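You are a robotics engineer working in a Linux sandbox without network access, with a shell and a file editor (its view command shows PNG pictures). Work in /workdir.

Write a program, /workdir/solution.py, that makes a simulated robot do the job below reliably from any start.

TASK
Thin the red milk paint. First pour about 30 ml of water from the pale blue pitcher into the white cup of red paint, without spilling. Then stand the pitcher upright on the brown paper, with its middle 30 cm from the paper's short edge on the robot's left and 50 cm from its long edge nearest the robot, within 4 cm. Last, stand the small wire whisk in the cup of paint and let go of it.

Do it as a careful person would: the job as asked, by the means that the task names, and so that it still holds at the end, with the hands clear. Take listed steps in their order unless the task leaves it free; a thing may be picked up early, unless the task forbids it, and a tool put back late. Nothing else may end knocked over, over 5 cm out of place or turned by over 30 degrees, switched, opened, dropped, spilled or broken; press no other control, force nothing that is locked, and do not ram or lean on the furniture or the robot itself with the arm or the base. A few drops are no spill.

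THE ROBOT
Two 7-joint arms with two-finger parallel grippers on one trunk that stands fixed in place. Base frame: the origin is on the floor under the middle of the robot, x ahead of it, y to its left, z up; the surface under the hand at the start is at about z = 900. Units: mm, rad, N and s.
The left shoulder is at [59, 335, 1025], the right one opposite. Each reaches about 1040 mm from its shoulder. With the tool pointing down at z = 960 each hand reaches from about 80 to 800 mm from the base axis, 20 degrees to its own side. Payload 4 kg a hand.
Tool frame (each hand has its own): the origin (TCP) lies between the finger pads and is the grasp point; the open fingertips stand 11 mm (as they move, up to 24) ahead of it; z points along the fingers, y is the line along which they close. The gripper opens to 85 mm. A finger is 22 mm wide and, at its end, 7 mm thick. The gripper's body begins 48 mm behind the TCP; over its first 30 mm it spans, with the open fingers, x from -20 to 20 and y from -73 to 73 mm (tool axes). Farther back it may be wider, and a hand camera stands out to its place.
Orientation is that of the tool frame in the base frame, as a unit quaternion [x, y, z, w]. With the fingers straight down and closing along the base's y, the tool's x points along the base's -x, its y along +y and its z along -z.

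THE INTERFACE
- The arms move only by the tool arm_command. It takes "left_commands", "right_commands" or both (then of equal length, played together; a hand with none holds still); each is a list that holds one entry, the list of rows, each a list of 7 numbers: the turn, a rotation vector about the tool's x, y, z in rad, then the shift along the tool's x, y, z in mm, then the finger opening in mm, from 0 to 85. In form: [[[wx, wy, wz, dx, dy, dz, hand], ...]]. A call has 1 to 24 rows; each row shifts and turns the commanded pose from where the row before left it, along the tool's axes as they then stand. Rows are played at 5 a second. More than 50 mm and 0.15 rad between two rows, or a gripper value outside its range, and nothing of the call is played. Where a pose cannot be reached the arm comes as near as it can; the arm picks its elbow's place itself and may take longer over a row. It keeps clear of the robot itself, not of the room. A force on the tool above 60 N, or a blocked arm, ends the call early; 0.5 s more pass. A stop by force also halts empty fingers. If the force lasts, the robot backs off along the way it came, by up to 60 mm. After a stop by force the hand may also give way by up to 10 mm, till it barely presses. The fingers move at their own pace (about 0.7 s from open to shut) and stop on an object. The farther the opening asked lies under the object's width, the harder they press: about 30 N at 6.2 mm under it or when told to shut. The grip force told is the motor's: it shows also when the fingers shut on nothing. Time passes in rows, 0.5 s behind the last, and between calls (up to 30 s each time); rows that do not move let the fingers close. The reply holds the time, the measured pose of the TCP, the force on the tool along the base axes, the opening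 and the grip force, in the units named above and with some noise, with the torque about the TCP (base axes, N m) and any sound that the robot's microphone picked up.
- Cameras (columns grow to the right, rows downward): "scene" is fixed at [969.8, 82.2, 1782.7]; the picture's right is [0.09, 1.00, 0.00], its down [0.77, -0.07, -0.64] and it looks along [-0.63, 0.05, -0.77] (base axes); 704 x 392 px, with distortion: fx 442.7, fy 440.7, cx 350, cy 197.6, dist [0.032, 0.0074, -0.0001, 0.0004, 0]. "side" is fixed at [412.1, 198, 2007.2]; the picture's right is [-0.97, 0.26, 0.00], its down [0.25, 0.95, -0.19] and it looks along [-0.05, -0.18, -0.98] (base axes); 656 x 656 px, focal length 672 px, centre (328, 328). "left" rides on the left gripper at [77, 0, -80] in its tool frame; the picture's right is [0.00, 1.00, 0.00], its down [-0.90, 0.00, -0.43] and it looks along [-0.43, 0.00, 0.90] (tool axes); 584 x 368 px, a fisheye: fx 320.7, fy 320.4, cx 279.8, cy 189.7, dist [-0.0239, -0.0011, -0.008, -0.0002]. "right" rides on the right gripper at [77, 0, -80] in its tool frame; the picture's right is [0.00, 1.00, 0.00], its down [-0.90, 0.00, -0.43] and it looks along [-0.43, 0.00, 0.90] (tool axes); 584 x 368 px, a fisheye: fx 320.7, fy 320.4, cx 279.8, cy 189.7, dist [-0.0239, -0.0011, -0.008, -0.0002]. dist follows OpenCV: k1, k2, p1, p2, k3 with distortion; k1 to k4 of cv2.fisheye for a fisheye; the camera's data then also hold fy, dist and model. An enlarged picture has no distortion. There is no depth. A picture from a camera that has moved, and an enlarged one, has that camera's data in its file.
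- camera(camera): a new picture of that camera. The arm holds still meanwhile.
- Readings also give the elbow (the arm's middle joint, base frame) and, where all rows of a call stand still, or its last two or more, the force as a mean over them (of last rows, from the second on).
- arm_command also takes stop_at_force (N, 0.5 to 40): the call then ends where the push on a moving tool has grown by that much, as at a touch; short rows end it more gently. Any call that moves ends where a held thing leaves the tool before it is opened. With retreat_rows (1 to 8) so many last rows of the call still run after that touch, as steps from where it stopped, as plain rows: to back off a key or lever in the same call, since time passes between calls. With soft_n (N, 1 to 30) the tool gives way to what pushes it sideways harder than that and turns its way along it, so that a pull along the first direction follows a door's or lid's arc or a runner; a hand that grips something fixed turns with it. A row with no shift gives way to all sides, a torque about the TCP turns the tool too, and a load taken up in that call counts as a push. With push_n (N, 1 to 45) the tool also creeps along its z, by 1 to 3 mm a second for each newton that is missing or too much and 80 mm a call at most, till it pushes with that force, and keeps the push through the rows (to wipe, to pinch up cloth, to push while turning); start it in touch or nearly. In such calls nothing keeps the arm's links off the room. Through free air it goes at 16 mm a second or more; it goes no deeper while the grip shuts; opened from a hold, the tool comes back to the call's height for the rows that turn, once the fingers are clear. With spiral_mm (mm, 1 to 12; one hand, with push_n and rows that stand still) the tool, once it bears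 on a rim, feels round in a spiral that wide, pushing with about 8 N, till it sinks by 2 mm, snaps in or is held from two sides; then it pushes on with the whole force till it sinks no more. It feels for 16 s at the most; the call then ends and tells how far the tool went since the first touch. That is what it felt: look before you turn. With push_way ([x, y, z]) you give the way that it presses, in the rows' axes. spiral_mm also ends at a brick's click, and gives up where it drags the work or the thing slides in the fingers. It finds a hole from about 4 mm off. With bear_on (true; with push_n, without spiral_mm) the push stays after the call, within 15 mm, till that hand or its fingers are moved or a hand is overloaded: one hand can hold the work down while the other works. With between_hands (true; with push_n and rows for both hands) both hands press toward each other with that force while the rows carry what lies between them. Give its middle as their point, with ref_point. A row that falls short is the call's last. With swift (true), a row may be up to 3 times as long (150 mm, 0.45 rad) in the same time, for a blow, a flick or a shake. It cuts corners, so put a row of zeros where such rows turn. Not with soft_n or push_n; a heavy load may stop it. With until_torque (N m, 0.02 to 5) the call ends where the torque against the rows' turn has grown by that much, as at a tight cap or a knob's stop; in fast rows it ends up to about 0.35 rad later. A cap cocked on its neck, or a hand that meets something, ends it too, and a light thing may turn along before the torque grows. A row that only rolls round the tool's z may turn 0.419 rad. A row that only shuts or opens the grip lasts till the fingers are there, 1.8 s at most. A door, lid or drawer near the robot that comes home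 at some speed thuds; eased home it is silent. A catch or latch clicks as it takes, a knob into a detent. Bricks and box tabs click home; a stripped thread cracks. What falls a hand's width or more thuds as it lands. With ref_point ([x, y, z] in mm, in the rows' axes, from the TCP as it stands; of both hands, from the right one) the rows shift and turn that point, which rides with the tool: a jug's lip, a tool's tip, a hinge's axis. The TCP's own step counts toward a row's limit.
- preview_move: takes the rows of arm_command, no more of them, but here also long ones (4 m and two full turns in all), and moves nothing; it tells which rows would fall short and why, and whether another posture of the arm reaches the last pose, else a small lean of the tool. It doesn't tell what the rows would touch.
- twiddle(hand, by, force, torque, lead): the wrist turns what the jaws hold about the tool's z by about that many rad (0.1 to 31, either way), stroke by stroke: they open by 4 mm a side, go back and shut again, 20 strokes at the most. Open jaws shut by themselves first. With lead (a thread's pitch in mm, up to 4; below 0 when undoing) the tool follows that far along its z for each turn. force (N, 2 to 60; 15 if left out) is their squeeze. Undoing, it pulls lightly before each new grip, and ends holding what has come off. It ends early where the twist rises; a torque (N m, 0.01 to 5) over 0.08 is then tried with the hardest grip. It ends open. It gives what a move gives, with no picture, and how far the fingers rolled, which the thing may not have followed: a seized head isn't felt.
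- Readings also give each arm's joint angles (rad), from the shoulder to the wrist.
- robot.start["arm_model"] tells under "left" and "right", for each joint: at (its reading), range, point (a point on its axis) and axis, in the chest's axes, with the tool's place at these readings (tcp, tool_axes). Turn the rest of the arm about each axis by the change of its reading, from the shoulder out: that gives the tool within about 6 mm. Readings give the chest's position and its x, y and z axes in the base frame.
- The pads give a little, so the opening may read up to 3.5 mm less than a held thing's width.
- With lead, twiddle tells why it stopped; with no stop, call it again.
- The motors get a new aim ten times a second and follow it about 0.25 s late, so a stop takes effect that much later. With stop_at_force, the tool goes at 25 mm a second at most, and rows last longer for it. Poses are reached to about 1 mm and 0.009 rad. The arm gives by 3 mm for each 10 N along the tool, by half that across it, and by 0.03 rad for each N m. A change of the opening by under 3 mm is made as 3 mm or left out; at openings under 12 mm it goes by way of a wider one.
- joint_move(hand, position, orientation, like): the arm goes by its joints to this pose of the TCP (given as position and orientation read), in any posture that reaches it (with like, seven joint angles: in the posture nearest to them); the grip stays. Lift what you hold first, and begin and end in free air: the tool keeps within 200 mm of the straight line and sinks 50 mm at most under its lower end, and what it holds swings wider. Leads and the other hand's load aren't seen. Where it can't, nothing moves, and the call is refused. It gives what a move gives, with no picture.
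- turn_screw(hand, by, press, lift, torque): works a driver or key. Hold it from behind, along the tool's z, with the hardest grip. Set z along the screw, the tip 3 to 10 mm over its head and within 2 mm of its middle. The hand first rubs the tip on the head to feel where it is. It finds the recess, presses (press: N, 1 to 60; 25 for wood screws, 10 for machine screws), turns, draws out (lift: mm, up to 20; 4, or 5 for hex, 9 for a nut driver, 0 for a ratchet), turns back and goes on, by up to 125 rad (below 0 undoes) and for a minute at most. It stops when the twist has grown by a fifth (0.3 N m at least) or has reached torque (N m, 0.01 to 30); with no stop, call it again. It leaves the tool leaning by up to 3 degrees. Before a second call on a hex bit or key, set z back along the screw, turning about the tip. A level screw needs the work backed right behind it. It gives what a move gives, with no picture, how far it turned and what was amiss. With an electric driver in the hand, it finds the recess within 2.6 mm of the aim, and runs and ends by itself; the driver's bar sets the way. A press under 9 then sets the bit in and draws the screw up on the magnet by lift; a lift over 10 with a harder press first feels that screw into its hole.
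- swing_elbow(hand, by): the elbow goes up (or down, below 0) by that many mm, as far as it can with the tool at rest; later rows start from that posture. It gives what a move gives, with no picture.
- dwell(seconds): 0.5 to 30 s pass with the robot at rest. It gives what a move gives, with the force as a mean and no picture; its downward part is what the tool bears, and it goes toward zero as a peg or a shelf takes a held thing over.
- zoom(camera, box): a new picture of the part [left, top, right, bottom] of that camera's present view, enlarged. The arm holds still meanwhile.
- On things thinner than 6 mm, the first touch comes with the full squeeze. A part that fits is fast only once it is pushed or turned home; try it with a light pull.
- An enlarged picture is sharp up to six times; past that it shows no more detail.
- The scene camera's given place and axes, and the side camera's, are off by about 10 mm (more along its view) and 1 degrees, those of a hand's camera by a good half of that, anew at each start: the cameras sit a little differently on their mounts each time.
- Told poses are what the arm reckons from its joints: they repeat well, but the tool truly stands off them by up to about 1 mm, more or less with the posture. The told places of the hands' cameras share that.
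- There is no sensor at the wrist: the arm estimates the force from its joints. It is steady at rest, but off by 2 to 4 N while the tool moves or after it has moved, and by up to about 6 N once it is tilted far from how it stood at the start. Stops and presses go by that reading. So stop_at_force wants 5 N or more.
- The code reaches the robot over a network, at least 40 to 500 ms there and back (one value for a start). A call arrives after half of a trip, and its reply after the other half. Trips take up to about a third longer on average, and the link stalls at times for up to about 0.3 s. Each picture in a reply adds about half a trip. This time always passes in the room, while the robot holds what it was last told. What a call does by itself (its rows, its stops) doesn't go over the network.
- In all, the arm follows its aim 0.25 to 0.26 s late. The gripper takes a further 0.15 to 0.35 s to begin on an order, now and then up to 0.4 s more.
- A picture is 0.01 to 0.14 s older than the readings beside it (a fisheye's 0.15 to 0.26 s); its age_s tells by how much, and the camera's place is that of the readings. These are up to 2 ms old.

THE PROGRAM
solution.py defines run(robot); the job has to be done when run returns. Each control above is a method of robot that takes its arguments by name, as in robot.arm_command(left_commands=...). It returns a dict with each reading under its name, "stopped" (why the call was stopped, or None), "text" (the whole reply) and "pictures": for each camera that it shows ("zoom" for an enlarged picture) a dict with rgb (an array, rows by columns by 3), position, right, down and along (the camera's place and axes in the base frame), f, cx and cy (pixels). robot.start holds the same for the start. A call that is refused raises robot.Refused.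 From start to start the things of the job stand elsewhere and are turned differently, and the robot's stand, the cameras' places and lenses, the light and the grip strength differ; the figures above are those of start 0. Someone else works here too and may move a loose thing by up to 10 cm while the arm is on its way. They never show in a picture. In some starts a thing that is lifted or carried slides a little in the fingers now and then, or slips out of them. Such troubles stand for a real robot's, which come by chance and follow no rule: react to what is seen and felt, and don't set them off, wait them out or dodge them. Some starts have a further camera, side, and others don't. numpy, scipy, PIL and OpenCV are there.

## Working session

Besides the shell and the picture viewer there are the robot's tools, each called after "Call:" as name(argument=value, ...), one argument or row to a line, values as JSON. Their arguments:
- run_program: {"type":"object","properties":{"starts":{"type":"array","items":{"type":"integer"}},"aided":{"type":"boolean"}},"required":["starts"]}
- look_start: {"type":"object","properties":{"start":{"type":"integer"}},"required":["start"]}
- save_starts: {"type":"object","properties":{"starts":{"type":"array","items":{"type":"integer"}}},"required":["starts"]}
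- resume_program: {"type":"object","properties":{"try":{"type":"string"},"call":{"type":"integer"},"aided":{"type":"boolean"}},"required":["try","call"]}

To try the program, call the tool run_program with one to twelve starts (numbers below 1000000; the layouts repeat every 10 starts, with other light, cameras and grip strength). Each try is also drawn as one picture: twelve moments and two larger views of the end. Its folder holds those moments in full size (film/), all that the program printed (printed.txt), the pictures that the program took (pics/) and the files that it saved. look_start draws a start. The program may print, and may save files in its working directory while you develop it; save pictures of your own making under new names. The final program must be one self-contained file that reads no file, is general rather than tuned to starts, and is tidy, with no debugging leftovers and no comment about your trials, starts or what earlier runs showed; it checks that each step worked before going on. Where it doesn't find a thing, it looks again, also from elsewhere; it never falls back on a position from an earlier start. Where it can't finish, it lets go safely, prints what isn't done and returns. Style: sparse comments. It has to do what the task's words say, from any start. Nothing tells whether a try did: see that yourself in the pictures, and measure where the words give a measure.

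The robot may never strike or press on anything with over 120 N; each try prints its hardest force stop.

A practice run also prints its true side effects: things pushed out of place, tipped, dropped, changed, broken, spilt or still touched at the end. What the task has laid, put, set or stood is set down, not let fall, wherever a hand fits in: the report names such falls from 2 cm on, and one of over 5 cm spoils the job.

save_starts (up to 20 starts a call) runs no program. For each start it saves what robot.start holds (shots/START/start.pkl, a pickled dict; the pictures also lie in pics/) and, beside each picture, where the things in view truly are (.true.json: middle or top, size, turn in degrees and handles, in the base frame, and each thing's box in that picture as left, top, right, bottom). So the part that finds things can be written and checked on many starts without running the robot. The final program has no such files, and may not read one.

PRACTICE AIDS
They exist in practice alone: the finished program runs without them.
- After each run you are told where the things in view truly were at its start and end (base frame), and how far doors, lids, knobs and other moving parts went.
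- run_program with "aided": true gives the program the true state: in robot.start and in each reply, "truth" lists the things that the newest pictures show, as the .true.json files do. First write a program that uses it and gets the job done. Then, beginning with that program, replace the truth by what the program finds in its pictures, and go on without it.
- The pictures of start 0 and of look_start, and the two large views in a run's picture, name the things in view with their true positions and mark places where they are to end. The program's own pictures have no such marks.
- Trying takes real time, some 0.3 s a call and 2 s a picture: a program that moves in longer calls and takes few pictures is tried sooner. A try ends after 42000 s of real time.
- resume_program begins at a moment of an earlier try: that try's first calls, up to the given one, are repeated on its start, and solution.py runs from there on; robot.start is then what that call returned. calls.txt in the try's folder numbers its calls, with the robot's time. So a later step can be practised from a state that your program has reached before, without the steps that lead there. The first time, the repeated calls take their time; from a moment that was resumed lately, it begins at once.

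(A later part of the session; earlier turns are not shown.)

```bash
cd /workdir; cat src/e_job.py
```

```text
# ---------------------------------------------------------------- the job

# Where the hand cameras go to see the table: hand, camera place, point looked at, roll in degrees.
STATIONS = [("right", (400, -40, 1300), (380, -170), 110), ("right", (300, -200, 1350), (280, -170), 130),
            ("right", (370, -200, 1360), (420, -160), 180), ("right", (400, -400, 1310), (400, -200), -110),
            ("right", (430, -620, 1250), (450, -380), -110),
            ("left", (420, 450, 1310), (480, 270), 110), ("left", (400, 230, 1360), (520, 230), 180),
            ("left", (400, 70, 1300), (480, 260), -110), ("left", (300, 400, 1350), (450, 400), 180)]
ASIDE = np.array([-90, 150, 0])
PRESS_N = 20.0
ML_PER_MM = 7.1
ML_UNSEEN = 3.0  # a stirred surface reads this much too low


class Gauge:
    """Tells by the liquid's edge on the cup's far wall how much has come into the cup."""

    def __init__(self, body, hand, cup, bearing):
        self.body, self.hand, self.cup = body, hand, cup
        self.facing = bearing + np.pi + rad(np.arange(-45, 46, 9.0))
        wall = place_of(cup) + 48 * heading(self.facing)
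        self.box = body.look(hand).box_round(np.r_[wall + 22 * UP, wall + 64 * UP], 15)
        view = body.zoom(hand, self.box)
        rough = np.median(paint_levels(view, cup, self.facing, np.full(len(wall), 22.0), 40))
        self.base = paint_levels(view, cup, self.facing, np.full(len(wall), rough - 5), 10)
        if np.median(np.abs(self.base - rough)) > 1.5:
            raise Again("the paint's level is not to be seen")
        self.readings = [(body.now["time"] - 1, 0.0)]

    def read(self):
        """Millilitres added, and millilitres a second."""
        rise = paint_levels(self.body.zoom(self.hand, self.box), self.cup, self.facing, self.base - 4, 15) - self.base
        now, added = self.body.now["time"], max(np.median(rise) * ML_PER_MM, -ML_UNSEEN)
        then, earlier = [reading for reading in self.readings if reading[0] < now - 0.9][-1]
        self.readings.append((now, added))
        return added, np.clip((added - earlier) / (now - then), 0, 10)


class Job:
    def __init__(self, robot):
        self.body = Body(robot)
        self.fixed = Room(180.0)
        self.at, self.stand = {}, None
        self.worker, self.holder = HANDS
        self.held = self.taken = self.grip = self.width = self.tilt = self.hold = self.unloaded = None
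        self.poured, self.misses = 0.0, collections.Counter()

    # ------------------------------------------------------------ getting about

    def room(self, hand, *left_out):
        """What this hand has to keep off; without a hand, neither arm is in it."""
        room = self.fixed.beside(self.body.frame, np.full(len(self.body.frame), 48))
        if hand:
            room = room.beside(self.body.balls(other(hand)), BALL_RADII)
        for name in self.at.keys() - {self.held, *left_out}:
            room = room.including(name, self.at[name])
        return room

    def travel(self, hand, ways):
        """Goes by the joints to the entry posture of the best way that can be got to; gives that way, or None."""
        body, arm, room = self.body, self.body.arms[hand], self.room(hand)
        t = np.linspace(0, 1, 10)[:, None, None]
        ways = Ways(ways, cost=ways.cost + 0.04 * norm(ways.entry - body.joints(hand))).best(8)
        for k, goal in enumerate(ways.entry):
            start = body.joints(hand)
            vias = (start + goal) / 2 + arm.rng.normal(size=(80, 7)) * np.linspace(0, 0.7, 80)[:, None]
            vias = np.clip(vias, arm.low + 0.1, arm.high - 0.1)
            balls = arm.balls(np.r_[start + t * (vias - start), vias + t * (goal - vias)].reshape(-1, 7))
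            gaps = np.minimum(arm.own_gap(balls), room.gap(balls[:, 3:], BALL_RADII[3:]) - 10).reshape(20, -1)
            need = np.minimum(30, np.minimum(gaps[0, 0] + 6 * np.arange(20), gaps[-1, 0] + 6 * np.arange(20)[::-1]) - 3)
            clear = np.flatnonzero((gaps >= need[:, None]).all(0))
            if len(clear):
                via = vias[clear[0]]
                if clear[0] == 0 and body.jump(hand, goal) or all(
                        body.jump(hand, q) for q in ((start + via) / 2, via, (via + goal) / 2, goal)):
                    return ways(k)
        return None

    def visit(self, hand, poses):
        arm = self.body.arms[hand]
        q, _ = arm.postures(poses, self.body.joints(hand), max(8, 72 // len(poses)))
        return self.travel(hand, Ways(entry=q, ease=ease_of(arm, q, self.room(hand), 85), cost=np.zeros(len(q)))) is not None

    def rest(self, hand):
        place = [300, 1.25 * self.body.arms[hand].shoulder[1], TABLE + 340]
        return self.visit(hand, pose(place, about("z", rad(np.arange(0, 360, 45.0))) @ about("y", np.pi)))

    def move(self, hand, waypoints, step, **options):
        stopped = self.body.follow(hand, waypoints, step, **options)
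        self.check_grip()
        if stopped:
            raise Again(f"the {hand} arm stopped: {stopped}")

    def withdraw(self, hand, by):
        tool = self.body.tool(hand) @ pose([0, 0, -by])
        self.body.follow(hand, [tool, shifted(tool, 40 * UP)], 12)

    # ------------------------------------------------------------ looking

    def look_from(self, hand, eye, target, rolls):
        poses = camera_poses(np.array(eye, float), np.r_[target[:2], TABLE], rad(rolls))
        return [self.body.look(hand)] if self.visit(hand, poses) else []

    def look_over_table(self, hands, shift=(0, 0, 0)):
        views = []
        for hand in hands:
            self.body.set_fingers(hand, 0)
            for _, eye, target, roll in (station for station in STATIONS if station[0] == hand):
                views += self.look_from(hand, np.add(eye, shift), target, roll + np.array([-12, 0, 12]))
            self.rest(hand)
        return views

    def survey(self):
        views = []
        for shift in ((0, 0, 0), (70, 40, -20), (-50, -50, 30)):
            views += self.look_over_table(HANDS, shift)
            calibrate(views, self.body.mount_error)
            found = {name: find(views) for name, find in FIND.items()}
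            self.at, self.stand = {name: T for name, T in found.items() if T is not None}, find_stand(views)
            if len(self.at) == len(found) and self.stand is not None:
                break
        missing = [name for name in ("pitcher", "cup") if name not in self.at] + ["paper"] * (self.stand is None)
        if missing:
            raise Trouble("did not find the " + ", the ".join(missing))
        self.fixed = Room(height_map(views, self.at))
        if place_of(self.at["pitcher"])[1] < place_of(self.at["cup"])[1]:
            self.holder, self.worker = HANDS

    def search(self, hand, name, near):
        """Looks for a thing round a place, and then over the whole table."""
        shoulder = self.body.arms[hand].shoulder * [1, 1, 0]
        out = (near - shoulder) * [1, 1, 0]
        eyes = shoulder + min(norm(out), 440) * heading(np.arctan2(out[1], out[0]) + np.array([-0.3, 0, 0.3])) + (TABLE + 400) * UP
        self.body.set_fingers(hand, 0)
        views = [view for eye in eyes for view in self.look_from(hand, eye, near, np.arange(0, 360, 30.0))]
        T = FIND[name](views) if views else None
        if T is None:
            T = FIND[name](self.look_over_table([h for h in HANDS if self.hold is None or h != self.holder]))
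        if T is None:
            raise Trouble(f"did not find the {name}")
        self.at[name] = T

    def confirm(self, hand, name):
        """A last look before a touch; small errors are taken up, and a thing that has been moved is sought anew."""
        before = self.at[name]
        T = REFIND[name]([self.body.look(hand)], before)
        if T is None or norm(place_of(T) - place_of(before)) > 12:
            self.withdraw(hand, 40)
            self.body.shift(hand, 50 * UP, 20)
            self.search(hand, name, place_of(before))
            raise Again(f"the {name} was not where it had been seen")
        self.at[name] = T

    # ------------------------------------------------------------ holding the cup

    def rated_holds(self, jug):
        """Ways to hold the cup, rated by the room they leave for pouring from this pitcher and for the whisk."""
        body, cup, arm, holder = self.body, self.at["cup"], self.body.arms[self.worker], self.body.arms[self.holder]
        near = body.joints(self.worker)
        if self.hold is None:
            ways = holds(holder, body.joints(self.holder), cup, self.room(None, "cup", "pitcher").including("pitcher", jug))
        else:
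            ways = Ways(q=body.joints(self.holder)[None], bearing=self.hold.bearing[None], ease=np.ones(1), cost=np.zeros(1))
        room = self.room(None, "pitcher")
        options = pours(arm, grasps(arm, near, "pitcher", jug, room), jug, cup, self.room(None, "pitcher", "cup"))
        options = options.best(200, np.c_[options.index, wrap(options.yaw) * 8, options.postures[:, -1, [2, 4]] > 0])
        ways = leaving_room(ways, holder, arm, "pitcher", options)
        return self.rated_for_whisk(ways).best(8)

    def rated_for_whisk(self, ways):
        if "whisk" not in self.at:
            return ways
        arm, room = self.body.arms[self.worker], self.room(None, "pitcher", "whisk")
        options = dips(arm, grasps(arm, self.body.joints(self.worker), "whisk", self.at["whisk"], room), self.at["whisk"], self.at["cup"], room)
        options = options.best(150, np.c_[options.index, options.handle * 8, options.roll * 2])
        return leaving_room(ways, self.body.arms[self.holder], arm, "whisk", options)

    def hold_cup(self, ways):
        """The light cup is held down by its rim while things go into it."""
        body, hand = self.body, self.holder
        if body.opening(hand) < 80:
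            body.set_fingers(hand, 85)
        way = self.travel(hand, ways)
        if way is None:
            raise Again("found no way to the cup")
        self.move(hand, [way.ready], 25)
        self.confirm(hand, "cup")
        self.move(hand, [shifted(pressing(self.at["cup"], way.bearing, way.pitch), 24 * UP)], 15)
        self.confirm(hand, "cup")
        self.hold = way
        self.move(hand, [shifted(pressing(self.at["cup"], way.bearing, way.pitch), 5 * UP)], 6)
        body.wait(0.5)
        self.unloaded = body.force(hand)[2]
        self.press()

    def press(self):
        for _ in range(22):
            if self.body.force(self.holder)[2] - self.unloaded > PRESS_N - 2:
                return self.body.bear_down(self.holder, PRESS_N + self.unloaded)
            self.body.shift(self.holder, -1.5 * UP, 2)
        self.free_cup()
        self.search(self.holder, "cup", place_of(self.at["cup"]))
        raise Again("did not feel the cup")

    def keep_pressing(self):
        if self.body.force(self.holder)[2] - self.unloaded < PRESS_N - 6:
            self.press()

    def free_cup(self):
        if self.hold is not None:
            bearing, self.hold = self.hold.bearing, None
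            self.body.shift(self.holder, (8 + 0.6 * PRESS_N) * UP, 3)
            tool = self.body.tool(self.holder)
            self.body.follow(self.holder, [shifted(tool, 8 * UP + 45 * heading(bearing)), shifted(tool, 90 * UP + 70 * heading(bearing))], 10)

    # ------------------------------------------------------------ taking and carrying

    def grasps_of(self, name):
        hand = self.worker
        if self.held == name:
            return Ways(index=np.zeros(1), q=self.body.joints(hand)[None], grip=self.grip[None], ease=np.ones(1), cost=np.zeros(1))
        return grasps(self.body.arms[hand], self.body.joints(hand), name, self.at[name], self.room(hand, name), self.misses[name])

    def pose_of(self, name):
        return self.body.tool(self.worker) @ inv(self.grip) if self.held == name else self.at[name]

    def planned(self, name, plan, relay=True):
        """Takes the thing, if it is not yet in the hand, in a way that suits the plan; gives the best way on from there."""
        if self.held != name:
            ways = plan(self.grasps_of(name), self.at[name])
            for _ in range(2):
                if ways.top < 0.4:
                    ways = max(ways, plan(self.grasps_of(name), self.at[name]), key=lambda ways: ways.top)
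            aside = self.spare_spot(self.stand + ASIDE)
            if name == "pitcher" and relay and ways.top < -1 and norm(place_of(self.at[name]) - aside) > 60:
                self.put_jug(self.planned(name, self.placing_at(aside), False))
                raise Again("the pitcher had to be moved first")
            self.take(name, ways.best(20, ways.entry * 3))
        ways = plan(self.grasps_of(name), self.pose_of(name))
        if ways.top < -1:
            self.put_back()
            raise Again(f"found no way on with the {name}")
        return ways.best(1)(0)

    def take(self, name, ways):
        body, hand, sizes = self.body, self.worker, GRIPS[name]
        way = self.travel(hand, ways)
        if way is None:
            raise Again(f"found no way to the {name}")
        body.set_fingers(hand, sizes.open)
        for back in (sizes.back, 50):
            self.move(hand, [self.at[name] @ way.grip @ pose([0, 0, -back])], 20)
            self.confirm(hand, name)
        goal = self.at[name] @ way.grip
        body.follow(hand, [goal], 5, stop_at_force=9)
        if norm(place_of(body.tool(hand)) - place_of(goal)) < 6:
            body.set_fingers(hand, sizes.held + 12)
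            body.set_fingers(hand, 0)
            self.held = name
            self.grip = self.taken = inv(self.at[name]) @ body.tool(hand)
            self.width = body.opening(hand)
            self.move(hand, [shifted(body.tool(hand), 22 * UP)], 5)
        if self.held is None:
            self.misses[name] += 1
            self.lost(name, place_of(self.at[name]))
        if name == "pitcher":
            self.level_jug()

    def check_grip(self):
        if self.held and abs(self.body.opening(self.worker) - GRIPS[self.held].held) > 0.15 * GRIPS[self.held].held + 3:
            self.lost(self.held, place_of(self.pose_of(self.held)))

    def lost(self, name, near):
        """Lets what the hand has missed or lost come to rest, and looks for it."""
        self.held = None
        self.at[name] = pose(np.r_[near[:2], place_of(self.at[name])[2]], axes_of(self.at[name]))
        self.body.wait(1)
        self.body.set_fingers(self.worker, GRIPS[name].open)
        self.withdraw(self.worker, 80)
        self.body.wait(4)
        self.search(self.worker, name, near)
        raise Again(f"the {name} is not in the hand")

    def see_grip(self):
        """Finds how the pitcher hangs in the fingers: most likely as it was taken, else as it was last, or swung."""
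        view, tool = self.body.look(self.worker), self.body.tool(self.worker)
        guesses = [(self.taken, 0.4, 0.0)] + [(self.grip @ pose(R=about("y", swing)), 1.0, 0.06 + 0.4 * abs(swing))
                                              for swing in rad([0, -10, 10, -20, 20])]
        best = 0.68
        for grip, looseness, doubt in guesses:
            shape = [carry(inv(grip), part) for part in JUG]
            T, share = fit_shape([view], "blue", shape, tool, looseness * np.array([5, 2, 6, 0.06, 0.15, 0.06]))
            if share - doubt > best:
                best, self.grip = share - doubt, grip @ inv(T) @ tool

    def mind_grip(self, strictly=True):
        """A pitcher that has slid in the fingers is set down, to be taken anew; unless strictly, only if it can be at once."""
        slide = inv(self.taken) @ self.grip
        slid = norm(place_of(slide)) > 10 or norm(rotvec(axes_of(slide))) > rad(11) or self.width - self.body.opening(self.worker) > 2.5
        if slid and (strictly or self.place_below() is not None):
            self.put_back(soon=True)
            raise Again("the pitcher slid in the fingers")

    def place_below(self):
        """Where the pitcher in the hand can be stood at once, or None."""
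        T, now = self.at["pitcher"], self.pose_of("pitcher")
        if norm(place_of(now) - place_of(T)) < 50 and norm(turn_between(now, T)) < 0.5:
            return T
        below = np.r_[carry(now, JUG_CENTRE[None])[0, :2], TABLE]
        spot = self.spare_spot(below, np.inf)
        return pose(spot, about("z", angles_of(now)[0])) if norm(spot - below) < 50 else None

    def level_jug(self):
        self.see_grip()
        self.mind_grip()
        self.move(self.worker, [shifted(self.at["pitcher"], CARRY_HEIGHT * UP) @ self.grip], 6, turn=0.04)

    def carry_jug(self, route, strictly):
        """In stages, with a look at the grip after each."""
        for stage in np.array_split(route, 3):
            self.move(self.worker, stage @ self.grip, 22, turn=0.08, ease=True)
            self.see_grip()
            self.mind_grip(strictly)

    def set_down(self, T):
        """Lowers what is held till the table takes it, and lets go."""
        body, hand, name = self.body, self.worker, self.held
        self.move(hand, [shifted(T, 8 * UP) @ self.grip], 6, turn=0.04)
        body.follow(hand, [shifted(T, -14 * UP) @ self.grip], 2, stop_at_force=8)
        self.held, self.at[name] = None, T
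        body.set_fingers(hand, GRIPS[name].held + 10)
        body.set_fingers(hand, GRIPS[name].open)

    def leave_jug(self, T):
        self.set_down(T)
        self.body.follow(self.worker, [self.body.tool(self.worker) @ pose([0, 0, -70])], 10)
        self.confirm(self.worker, "pitcher")
        self.withdraw(self.worker, 10)

    def put_jug(self, way):
        self.carry_jug(way.path[1:-1], strictly=False)
        self.leave_jug(way.path[-1])

    def placing_at(self, spot):
        return lambda ways, jug: placings(self.body.arms[self.worker], ways, jug, spot, self.room(self.worker, "pitcher"))

    def spare_spot(self, near, within=570):
        """A free place on the paper for the pitcher, not too far from the shoulder."""
        spots = self.stand + np.stack(combinations(np.arange(-380, 121, 20.0), np.arange(-500, 221, 20.0), 0), -1)
        free = self.room(self.worker, "pitcher").gap(spots[:, None] + 110 * UP, np.zeros(1)) > 108
        reach = norm((spots - self.body.arms[self.worker].shoulder)[:, :2])
        return spots[(norm(spots - near) + 1e3 * ~free + 3 * np.maximum(reach - within, 0)).argmin()]

    def put_back(self, soon=False):
        if self.held is None:
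            return
        T, now = self.at[self.held], self.pose_of(self.held)
        if self.held == "pitcher":
            below = self.place_below()
            if below is T or soon and below is not None:
                return self.leave_jug(below)
            near, aside = self.spare_spot(place_of(now)), self.spare_spot(self.stand + ASIDE)
            for spot in [near] * soon + [aside, place_of(T), near]:
                ways = self.placing_at(spot)(self.grasps_of("pitcher"), now).best(1)
                if len(ways.ease):
                    return self.put_jug(ways(0))
        self.move(self.worker, [shifted(self.body.tool(self.worker), 70 * UP), shifted(T, 90 * UP) @ self.grip], 15, turn=0.06)
        self.set_down(T)
        self.withdraw(self.worker, 80)

    def turn_jug(self, merit):
        """Stands the pitcher another way round, if that makes for a much better pour."""
        plan = self.placing_at(self.spare_spot(self.stand + ASIDE))
        ways = plan(self.grasps_of("pitcher"), self.at["pitcher"])
        ends = ways.best(7, wrap(angles_of(ways.path[:, -1])[0]) / rad(60))
        merits = [self.rated_holds(T).top + 0.3 * own for T, own in zip(ends.path[:, -1], ends.merit)]
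        if max(merits, default=-9) > merit + 0.35:
            yaw = angles_of(ends.path[np.argmax(merits), -1])[0]

            def turned(ways, jug):
                ways = plan(ways, jug)
                return ways(np.abs(wrap(angles_of(ways.path[:, -1])[0] - yaw)) < rad(10))

            self.put_jug(self.planned("pitcher", turned))
            return True
        return False

    # ------------------------------------------------------------ the three steps

    def pour(self):
        body, arm = self.body, self.body.arms[self.worker]
        if self.held is None:
            ways = self.rated_holds(self.at["pitcher"])
            if ways.top < -0.05 and self.turn_jug(ways.top):
                ways = self.rated_holds(self.at["pitcher"])
            if self.hold is None:
                if body.tool(self.worker)[2, 3] < TABLE + 300:
                    self.rest(self.worker)
                self.hold_cup(ways)
        way = self.planned("pitcher", lambda ways, jug: pours(arm, ways, jug, self.at["cup"], self.room(self.worker, "pitcher", "cup")))
        self.carry_jug(way.path[1:1 - len(TILTS)], strictly=True)
        self.keep_pressing()
        self.meter(way.yaw)

    def tip(self, yaw, tilt, speed):
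        path = pouring(self.at["cup"], yaw, np.linspace(self.tilt, tilt, 5)) @ self.grip
        self.tilt = tilt
        self.move(self.worker, path[1:], 15, turn=speed, start=path[0])

    def meter(self, yaw):
        """Lets water run, tips back and reads the level, till enough is in."""
        self.tilt, brink, before = FIRST_TILT, DRY_TILT, self.poured
        self.move(self.worker, [pouring(self.at["cup"], yaw, self.tilt) @ self.grip], 5, turn=0.02)
        gauge = Gauge(self.body, self.holder, self.at["cup"], self.hold.bearing)
        try:
            while self.poured < POUR_ML - 7:
                self.tip(yaw, brink, 0.03)
                self.trickle(yaw, gauge, before)
                brink = self.tilt - rad(1)
                self.tip(yaw, brink - rad(12), 0.06)
                self.body.wait(1.5)
                self.poured = before + gauge.read()[0] + ML_UNSEEN
        finally:
            if self.held:
                self.tip(yaw, FIRST_TILT, 0.04)

    def trickle(self, yaw, gauge, before):
        """Tilts on whenever too little runs, till what is in and what will come before the stop make the measure."""
        tipped = self.body.now["time"]
        while True:
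            asked = self.body.now["time"]
            added, flow = gauge.read()
            now, self.poured = self.body.now["time"], before + added + ML_UNSEEN
            missing = POUR_ML - self.poured - flow * (0.6 + 1.5 * (now - asked))
            if missing <= 0:
                return
            if added < 4 or flow < 2.5 and now > tipped + 1:
                if self.tilt > MOST_TILT + rad(12):
                    raise Trouble("the pitcher gives no more water")
                self.tip(yaw, self.tilt + rad(np.clip(missing / 12, 0.5, 1.5)), 0.03)
                tipped = self.body.now["time"]

    def stand_jug(self):
        inward = unit((self.body.arms[self.worker].shoulder - self.stand) * [1, 1, 0])

        def plan(ways, jug):
            first = self.placing_at(self.stand + 8 * inward)(ways, jug)
            return first if first.top > 0.1 else self.placing_at(self.stand + 20 * inward)(ways, jug)

        def off():
            return self.held or norm(carry(self.at["pitcher"], JUG_MIDDLE[None])[0] - self.stand) > 28

        if off():
            self.put_jug(self.planned("pitcher", plan))
        if off():
            raise Again("the pitcher stands off its place")

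    def stand_whisk(self):
        body, hand, arm = self.body, self.worker, self.body.arms[self.worker]
        if "whisk" not in self.at:
            self.search(hand, "whisk", place_of(self.at["cup"]))

        def plan(ways, whisk):
            ways = dips(arm, ways, whisk, self.at["cup"], self.room(hand, "whisk"))
            return ways(handle_clears(ways.handle, self.hold.bearing))

        if self.held is None and (self.hold is None or plan(self.grasps_of("whisk"), self.at["whisk"]).top < -1):
            self.free_cup()
            self.rest(hand)
            self.hold_cup(self.rated_for_whisk(holds(body.arms[self.holder], body.joints(self.holder), self.at["cup"], self.room(None, "cup"))))
        way = self.planned("whisk", plan)
        self.move(hand, way.path[:-2] @ self.grip, 22)
        self.keep_pressing()
        self.move(hand, way.path[-2:] @ self.grip, 9, turn=0.03)
        self.held = None
        del self.at["whisk"]
        body.set_fingers(hand, 25)
        body.follow(hand, [body.tool(hand) @ pose([0, 0, -40])], 12)
        self.free_cup()
        self.withdraw(hand, 30)
        body.set_fingers(hand, 70)
        _, share = fit_shape([body.look(hand)], "red", WHISK_HANDLE, way.path[-1], [8, 12, 8, 0, 0.15, 0.15])
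        if share < 0.3:
            self.search(hand, "whisk", place_of(self.at["cup"]))
            raise Again("the whisk did not stay in the cup")

    def clear_off(self):
        self.put_back()
        self.rest(self.worker)
        self.free_cup()
        self.rest(self.holder)


def attempt(step, tries=8):
    for left in range(tries - 1, -1, -1):
        try:
            return step()
        except Again as why:
            if not left:
                raise
            print(f"Trying again: {why}.")


def run(robot):
    job = Job(robot)
    steps = {"find the things": job.survey, "pour the water": job.pour,
             "stand the pitcher on its place": job.stand_jug, "stand the whisk in the cup": job.stand_whisk}
    try:
        for name, step in list(steps.items()):
            attempt(step)
            del steps[name]
    except Exception as why:
        print(f"Stopped: {why}. Not done: {'; '.join(steps)}.")
    try:
        attempt(job.clear_off, 2)
    except Exception as why:
        print(f"Could not clear the hands: {why}.")
    if not steps:
        print(f"Done, with about {job.poured:.0f} ml poured.")
```

```bash
cd /workdir; cat src/a_base.py; cat dev/rec.py
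```

```text
"""Thin the red paint: pour 30 ml from the pitcher, stand the pitcher on the paper, stand the whisk in the cup."""
import collections
import copy

import cv2
import numpy as np
from scipy import ndimage, optimize, spatial

UP = np.array([0.0, 0.0, 1.0])
TABLE = 900.0
POUR_ML = 30.0
FROM_LEFT, FROM_NEAR = 300.0, 500.0
UNSURVEYED_HEIGHT = 80.0
HANDS = ("left", "right")
rad = np.radians


class Trouble(Exception):
    """A step cannot be done."""


class Again(Trouble):
    """Things are not as planned; the step is to be planned anew."""


# ---------------------------------------------------------------- geometry (poses are 4 x 4, also stacked)

def unit(v):
    v = np.asarray(v, float)
    return v / (np.linalg.norm(v, axis=-1, keepdims=True) + 1e-12)


def norm(v):
    return np.linalg.norm(v, axis=-1)


def wrap(angle):
    return (angle + np.pi) % (2 * np.pi) - np.pi


def heading(angle):
    angle = np.asarray(angle, float)
    return np.stack([np.cos(angle), np.sin(angle), 0 * angle], -1)


def skew(v):
    x, y, z = np.moveaxis(v, -1, 0)
    o = 0 * x
    return np.stack([o, -z, y, z, o, -x, -y, x, o], -1).reshape(v.shape[:-1] + (3, 3))


def rotation(w):
    w = np.asarray(w, float)
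    angle, k = norm(w)[..., None, None], skew(unit(w))
    return np.eye(3) + np.sin(angle) * k + (1 - np.cos(angle)) * k @ k


def rotvec(R):
    v = np.stack([R[..., 2, 1] - R[..., 1, 2], R[..., 0, 2] - R[..., 2, 0], R[..., 1, 0] - R[..., 0, 1]], -1)
    return unit(v) * np.arctan2(norm(v), np.trace(R, axis1=-2, axis2=-1) - 1)[..., None]


def about(axis, angle):
    return rotation(np.multiply.outer(angle, np.eye(3)["xyz".index(axis)]))


def pose(p=(0, 0, 0), R=np.eye(3)):
    p = np.asarray(p, float)
    T = np.zeros(np.broadcast_shapes(p.shape[:-1], R.shape[:-2]) + (4, 4))
    T[..., :3, :3], T[..., :3, 3], T[..., 3, 3] = R, p, 1
    return T


def place_of(T):
    return T[..., :3, 3]


def axes_of(T):
    return T[..., :3, :3]


def shifted(T, by):
    return pose(place_of(T) + by, axes_of(T))


def carry(T, points):
    return points @ np.swapaxes(axes_of(T), -1, -2) + place_of(T)[..., None, :]


inv = np.linalg.inv


def turn_between(A, B):
    return rotvec(np.swapaxes(axes_of(A), -1, -2) @ axes_of(B))


def blend(A, B, steps):
    """Poses after A up to B, along a new first axis."""
    t = np.arange(1, steps + 1) / steps
    A, B = np.broadcast_arrays(A, B)
    return pose(place_of(A) + np.multiply.outer(t, place_of(B) - place_of(A)),
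                axes_of(A) @ rotation(np.multiply.outer(t, turn_between(A, B))))


def quaternion(R):
    m = R + R.T - np.trace(R) * np.eye(3)
    v = np.array([R[2, 1] - R[1, 2], R[0, 2] - R[2, 0], R[1, 0] - R[0, 1]])
    return np.linalg.eigh(np.block([[m, v[:, None]], [v, np.trace(R)]]))[1][:, -1]


def from_quaternion(q):
    q = unit(q)
    k = skew(q[:3])
    return np.eye(3) + 2 * q[3] * k + 2 * k @ k


# ---------------------------------------------------------------- the arms

HAND_BALLS = np.array([[0, 4, 4, 13], [0, -4, 4, 13], [0, 10, -22, 15], [0, -10, -22, 15], [0, 24, -62, 22], [0, -24, -62, 22],
                       [0, 0, -105, 42], [0, 0, -155, 46], [77, 0, -85, 26], [58, 22, -178, 28], [58, -22, -178, 28]], float)
HAND_SPREAD = np.outer([0.5, -0.5, 0.5, -0.5, 0.34, -0.34, 0, 0, 0, 0, 0], [0, 1, 0])
LINK_BALLS = [(1, 3, t, 50) for t in np.linspace(0, 1, 7)] + [(3, 5, t, 47) for t in np.linspace(0.2, 1, 5)] \
    + [(5, 6, t, 46) for t in (0.35, 0.7)]
BALL_RADII = np.r_[[b[3] for b in LINK_BALLS], HAND_BALLS[:, 3]]
FINGERS = len(LINK_BALLS) + np.arange(4)
TRUNK_RADIUS = 45
CAMERA = pose([77, 0, -80], np.array([[0, 1, 0], unit([-0.9025, 0, -0.4308]), unit([-0.4308, 0, 0.9025])]).T)


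class Arm:
    """Kinematics of one arm, for many postures at once."""

    def __init__(self, start, name):
        model = start["arm_model"][name]
        chest = pose(start["chest position"], np.array(start["chest axes"]).T)
        self.at = np.array(model["at"])
        self.low, self.high = np.array(model["range"]).T
        self.points = carry(chest, np.array(model["point"]))
        self.axes = unit(np.array(model["axis"]) @ axes_of(chest).T)
        self.cross = skew(self.axes)
        self.tool = chest @ pose(model["tcp"], from_quaternion(quaternion(np.array(model["tool_axes"]).T)))
        self.shoulder = self.points[1]
        self.foot = np.linspace(self.shoulder - 180 * UP, self.shoulder, 4)
        self.rng = np.random.default_rng(0)

    def forward(self, q):
        d = (q - self.at)[..., None, None]
        turns = np.eye(3) + np.sin(d) * self.cross + (1 - np.cos(d)) * (self.cross @ self.cross)
        R, t = np.tile(np.eye(3), (len(q), 1, 1)), np.zeros((len(q), 3))
        points, axes = np.empty((2, len(q), 7, 3))
        for i in range(7):
            points[:, i], axes[:, i] = R @ self.points[i] + t, R @ self.axes[i]
            R = R @ turns[:, i]
            t = points[:, i] - R @ self.points[i]
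        return pose(t, R) @ self.tool, points, axes

    def solve(self, goal, q, rounds, margin=0.0):
        """Least joint change from q to each goal; also tells which goals were reached."""
        for i in range(rounds + 1):
            T, points, axes = self.forward(q)
            miss = np.c_[(place_of(goal) - place_of(T)) / 300, rotvec(axes_of(goal) @ np.swapaxes(axes_of(T), 1, 2))]
            if i == rounds:
                return q, norm(miss) < 0.008
            miss *= np.minimum(1, 0.5 / (norm(miss) + 1e-9))[:, None]
            J = np.concatenate([np.cross(axes, place_of(T)[:, None] - points) / 300, axes], 2)
            push = (J @ miss[..., None])[..., 0]
            J[((q <= self.low + margin) & (push < 0)) | ((q >= self.high - margin) & (push > 0))] = 0
            step = J @ np.linalg.solve(np.swapaxes(J, 1, 2) @ J + 0.001 * np.eye(6), miss[..., None])
            q = np.clip(q + step[..., 0], self.low + margin, self.high - margin)

    def postures(self, goals, near, tries):
        """Different postures that reach the goals, with the index of each one's goal."""
        index = np.repeat(np.arange(len(goals)), tries)
        q = self.rng.uniform([-1.6, -0.3, -1.3, 0.5, -2.8, -1.9, -2.9], [2.2, 1.2, 1.3, 2, 2.8, 1.9, 2.9], (len(index), 7))
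        q[::tries] = near
        q, reached = self.solve(goals[index], q, 25, 0.07)
        return q[reached], index[reached]

    def slack(self, q):
        return np.minimum(q - self.low, self.high - q).min(-1)

    def balls(self, q, opening=85.0):
        T, points, _ = self.forward(q)
        links = np.stack([points[:, a] * (1 - t) + points[:, b] * t for a, b, t, _ in LINK_BALLS], 1)
        return np.concatenate([links, carry(T, HAND_BALLS[:, :3] + opening * HAND_SPREAD)], 1)

    def own_gap(self, balls):
        """Clearance from the trunk, from the arm's own foot and from its upper arm."""
        trunk = norm(balls[..., :2]) - BALL_RADII - TRUNK_RADIUS
        outer, radii = balls[:, 11:], BALL_RADII[11:]
        inner = np.concatenate([np.broadcast_to(self.foot, (len(balls), 4, 3)), balls[:, 1:4]], 1)
        return np.minimum(trunk.min(1), (norm(outer[:, :, None] - inner[:, None]).min(2) - radii - 50).min(1))


def gap_between(balls, radii, others, other_radii):
    gaps = spatial.distance.cdist(others, balls.reshape(-1, 3))
    gaps -= other_radii[:, None]
    return (gaps.min(0).reshape(balls.shape[:-1]) - radii).min(-1)


# ---------------------------------------------------------------- the link to the robot

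class Body:
    def __init__(self, robot):
        self.robot = robot
        self.now = dict(robot.start)
        self.arms = {hand: Arm(robot.start, hand) for hand in HANDS}
        self.asked = {hand: min(85.0, self.now[hand + "_opening"]) for hand in HANDS}
        self.mount_error = {hand: np.zeros(6) for hand in HANDS}
        self.paper_tints = {hand: [] for hand in HANDS}
        self.frame = np.concatenate([np.outer(np.arange(850, 1400, 50), UP)] + [arm.foot for arm in self.arms.values()])

    def call(self, name, **arguments):
        reply = getattr(self.robot, name)(**arguments)
        self.now.update(reply)
        return reply

    def tool(self, hand):
        return pose(self.now[hand + "_position"], from_quaternion(self.now[hand + "_orientation"]))

    def joints(self, hand):
        return np.array(self.now[hand + "_joint angles"])

    def balls(self, hand):
        return self.arms[hand].balls(self.joints(hand)[None], self.opening(hand))[0]

    def opening(self, hand):
        return self.now[hand + "_opening"]

    def force(self, hand):
        return np.array(self.now[hand + "_contact_force"])

    def wait(self, seconds):
        return self.call("dwell", seconds=seconds)

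    def rows(self, hand, start, path):
        steps = inv(np.concatenate([start[None], path[:-1]])) @ path
        return np.c_[rotvec(axes_of(steps)), place_of(steps), np.full(len(path), self.asked[hand])].tolist()

    def follow(self, hand, waypoints, step=35.0, turn=0.1, ease=False, start=None, **options):
        """Runs the tool through the waypoints, reckoned from start if given; tells why it stopped early, or None."""
        start = self.tool(hand) if start is None else start
        path = paced(np.concatenate([start[None], np.reshape(waypoints, (-1, 4, 4))]), step, turn, ease)
        for first in range(0, len(path), 24):
            part = path[first:first + 24]
            reply = self.call("arm_command", **{hand + "_commands": [self.rows(hand, start, part)]}, **options)
            if reply["stopped"]:
                return reply["stopped"]
            start = part[-1]
            miss = inv(start) @ self.tool(hand)
            if norm(place_of(miss)) > 14 or norm(rotvec(axes_of(miss))) > 0.08:
                return "out of reach"
        return None

    def shift(self, hand, by, step, **options):
        return self.follow(hand, [shifted(self.tool(hand), by)], step, **options)

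    def set_fingers(self, hand, opening):
        self.asked[hand] = float(opening)
        self.call("arm_command", **{hand + "_commands": [[[0, 0, 0, 0, 0, 0, float(opening)]] * 2]})

    def bear_down(self, hand, force):
        """The hand goes on pressing down till it is moved."""
        self.call("arm_command", **{hand + "_commands": [[[0, 0, 0, 0, 0, 0, self.asked[hand]]] * 4]},
                  push_n=float(force), push_way=(-UP @ axes_of(self.tool(hand))).tolist(), bear_on=True)

    def jump(self, hand, q):
        """Goes to a posture by the joints; tells whether it got there."""
        goal = self.arms[hand].forward(q[None])[0][0]
        try:
            reply = self.call("joint_move", hand=hand, position=place_of(goal).tolist(),
                              orientation=quaternion(axes_of(goal)).tolist(), like=q.tolist())
        except self.robot.Refused:
            return False
        return not reply["stopped"] and norm(place_of(self.tool(hand)) - place_of(goal)) < 10

    def look(self, camera):
        return self.view(camera, self.call("camera", camera=camera)["pictures"][camera])

    def zoom(self, camera, box):
        return self.view(camera, self.call("zoom", camera=camera, box=[int(v) for v in box])["pictures"]["zoom"])

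    def view(self, camera, picture):
        return View(picture, camera, self.mount_error[camera], self.tool(camera), self.opening(camera), self.paper_tints[camera])


def paced(waypoints, step, turn, ease):
    """Rows of even length along the waypoints, shorter at each call's ends if eased."""
    A, B = waypoints[:-1], waypoints[1:]
    turns = turn_between(A, B)
    lengths = np.maximum(norm(place_of(B) - place_of(A)) / step, norm(turns) / turn) + 1e-9
    marks = np.r_[0, np.cumsum(lengths)]
    count = int(np.ceil(marks[-1]))
    while True:
        k = np.arange(count)
        to_end = np.minimum(np.minimum(k % 24, 23 - k % 24), count - 1 - k)
        weights = np.minimum(1, (to_end + 1) / 4) if ease else np.ones(count)
        if weights.sum() >= marks[-1]:
            break
        count += 1
    at = np.cumsum(weights) / weights.sum() * marks[-1]
    i = np.clip(np.searchsorted(marks, at) - 1, 0, len(A) - 1)
    t = ((at - marks[i]) / lengths[i])[:, None]
    return pose(place_of(A)[i] * (1 - t) + place_of(B)[i] * t, axes_of(A)[i] @ rotation(turns[i] * t))


def other(hand):
    return HANDS[1 - HANDS.index(hand)]


import pickle,sys,time,traceback
np.set_printoptions(linewidth=200,suppress=True,precision=2)
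FL=[0,0]; LOG=[]; TRUTH={}; JOB=[]; VIEWS=[]
def tjug():
    t=TRUTH.get('pale blue pitcher'); return t and (np.array(t['centre'],float),t['yaw'],t['tilt'])
def say(*a): print('%5.1f'%JOB[0].body.now['time'],*a)
_call=Body.call
def call(self,name,**a):
    try: r=_call(self,name,**a)
    except self.robot.Refused as e: say('REFUSED',name,str(e)[:120]); raise
    for t in r.get('truth',[]) or []: TRUTH[t['name']]=t
    if r.get('stopped'): say('STOP',name,str(r['stopped'])[:80])
    j=JOB[0]
    if j.hold is not None and j.unloaded is not None:
        f=self.force(j.holder)[2]-j.unloaded; z=self.tool(j.holder)[2,3]
        if abs(f-FL[0])>3 or abs(z-FL[1])>.7: say('Fz %.1f z %.1f'%(f,z),name,list(a)[-1]); FL[:]=f,z
    if 'sound' in r.get('text','') or 'heard' in r.get('text',''): say('SOUND',[l for l in r['text'].splitlines() if 'sound' in l or 'heard' in l])
    return r
Body.call=call
_view=Body.view
def view(self,camera,p):
    v=_view(self,camera,p); j=JOB[0]; f=sys._getframe(2); tag=f.f_code.co_name if f.f_code.co_name[0]!='<' else f.f_back.f_code.co_name
    LOG.append(dict(tag=tag,time=self.now['time'],camera=camera,pic={**p,'rgb':cv2.imencode('.png',np.ascontiguousarray(p['rgb']))[1]},err=self.mount_error[camera],tools={h:self.tool(h) for h in HANDS},opening={h:self.opening(h) for h in HANDS},q={h:self.joints(h) for h in HANDS},truth=dict(TRUTH),at=dict(j.at),held=j.held,grip=j.grip,bearing=None if j.hold is None else j.hold.bearing))
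    return v
Body.view=view
_fit=fit_shape; SH=[0]
SS=[]
def fit_shape(*a,**k):
    T,s=_fit(*a,**k); SH[0]=s; SS.append(s); return T,s
def errs(name,T):
    if name=='pitcher' and tjug():
        c,y,t=tjug(); yaw,tilt=angles_of(T); return 'err %s yaw %.1f tilt %.1f/%d'%(np.round((carry(T,np.array([[-19.6,0,78.]]))[0]-c)@about('z',yaw),1),np.degrees(wrap(yaw-rad(y))),np.degrees(np.arccos(min(T[2,2],1))),t)
    t=TRUTH.get({'cup':'paint cup','whisk':'mini whisk'}.get(name))
    if t: return 'err %s tilt %s'%(np.round(carry(T,np.array([[36.5 if name=='whisk' else 0,0,0]]))[0,:2]-t['centre'][:2],1),t['tilt'])
    return ''
def wrapm(cls,name,after=None,before=None):
    f=getattr(cls,name)
    def g(self,*a,**k):
        if before: before(self,*a)
        r=f(self,*a,**k)
        if after: after(self,r,*a)
        return r
    setattr(cls,name,g)
D=lambda a:np.round(np.degrees(wrap(np.array(a)))).astype(int)
wrapm(Job,'__init__',lambda s,r,*a:JOB.append(s))
wrapm(Job,'survey',lambda s,r:say('survey',len(LOG),*[n+' '+errs(n,T) for n,T in s.at.items()],s.stand.round()))
wrapm(Job,'confirm',lambda s,r,h,n:say('confirm',n,errs(n,s.at[n]),'share %.2f'%SH[0] if n!='cup' else ''))
wrapm(Job,'search',lambda s,r,h,n,x:say('search',n,errs(n,s.at[n])),lambda s,h,n,x:say('searching',n,'share %.2f'%SH[0]))
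wrapm(Job,'see_grip',lambda s,r,*h:say('grip',errs('pitcher',s.pose_of('pitcher')),'sh',(np.array(SS[-6:])*100).astype(int),'turn',np.degrees(rotvec(axes_of(s.grip@inv(s.taken)))).round(1),'mm %.1f'%norm(place_of(inv(s.taken)@s.grip)),'open',s.body.opening(s.worker),'z %.0f'%(place_of(s.pose_of('pitcher'))[2]-TABLE)))
G0=[None]
def _lv(s): G0[0]=s.grip
wrapm(Job,'level_jug',None,_lv)
wrapm(Job,'rated_holds',lambda s,r,J:say('holds',D(angles_of(J)[0]),D(r.bearing[:1]),r.merit[:1]))
wrapm(Job,'press',lambda s,r:say('press',D(s.hold.bearing),D(s.hold.pitch),s.body.force(s.holder),s.unloaded))
wrapm(Job,'travel',lambda s,r,h,w:say('travel',h,None if r is None else {k:(D(r[k]).tolist() if k in('yaw','handle','roll','bearing') else round(float(r[k]),2)) for k in('index','yaw','handle','roll','bearing','ease','cost') if k in r}) if r is None or 'index' in r else None)
WAY=[None]
def _pl(s,r,n,*p):
    WAY[0]=r; say('way',n,{k:(D(r[k]).tolist() if k in('yaw','handle','roll') else round(float(r[k]),2)) for k in('yaw','swing','handle','roll','ease','cost') if k in r},'open',s.body.opening(s.worker))
wrapm(Job,'planned',_pl)
wrapm(Job,'set_down',lambda s,r,T:say('set down dz %.1f'%(place_of(s.body.tool(s.worker)@inv(s.grip))[2]-place_of(T)[2])))
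wrapm(Job,'stand_whisk',lambda s,r:say('whisk share %.2f'%SH[0],TRUTH.get('mini whisk'),TRUTH.get('paint cup')))
def _rd(s,r):
    j=JOB[0]; c=TRUTH.get('paint cup',{}); say('gauge tilt %.1f'%np.degrees(angles_of(j.pose_of('pitcher'))[1]),'ml %.1f'%r[0],'%.1f'%r[1],'Fz %.0f'%(j.body.force(j.holder)[2]-j.unloaded),j.body.opening(j.worker),c.get('centre'),c.get('tilt'),'real %.0f'%(time.time()-T0))
_read=Gauge.read
wrapm(Gauge,'read',_rd)
GA=[]
wrapm(Gauge,'__init__',lambda s,r,*a:(GA.append(s),say('base %.1f'%np.median(s.base))))
def _fin(s,r):
    if GA and s.hold is not None: say('FINAL ml %.1f'%_read(GA[0])[0],'reckoned %.1f'%s.poured)
wrapm(Job,'stand_jug',_fin)
wrapm(Job,'free_cup',lambda s,r:say('freed real %.0f'%(time.time()-T0)))
if DRY:
    def meter(self,yaw):
        self.move(self.worker,[pouring(self.at['cup'],yaw,FIRST_TILT)@self.grip],5,turn=.02); g=Gauge(self.body,self.holder,self.at['cup'],self.hold.bearing)
        self.tilt=FIRST_TILT; self.tip(yaw,rad(44),.03); g.read(); self.tip(yaw,FIRST_TILT,.03); self.poured=30
    Job.meter=meter
_att=attempt
def attempt(*a):
    try: return _att(*a)
    except Exception as e:
        if not isinstance(e,Trouble): traceback.print_exc(file=sys.stdout)
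        raise
_run=run
def run(robot):
    global T0
    T0=time.time(); out=sys.stdout; sys.stdout=open('out.txt','w',buffering=1)
    for t in robot.start.get('truth',[]) or []: TRUTH[t['name']]=t
    try: _run(robot)
    except Exception: traceback.print_exc(file=sys.stdout)
    finally:
        say('end real %.1f min'%((time.time()-T0)/60)); sys.stdout=out; pickle.dump(LOG,open('log.pkl','wb'))
```

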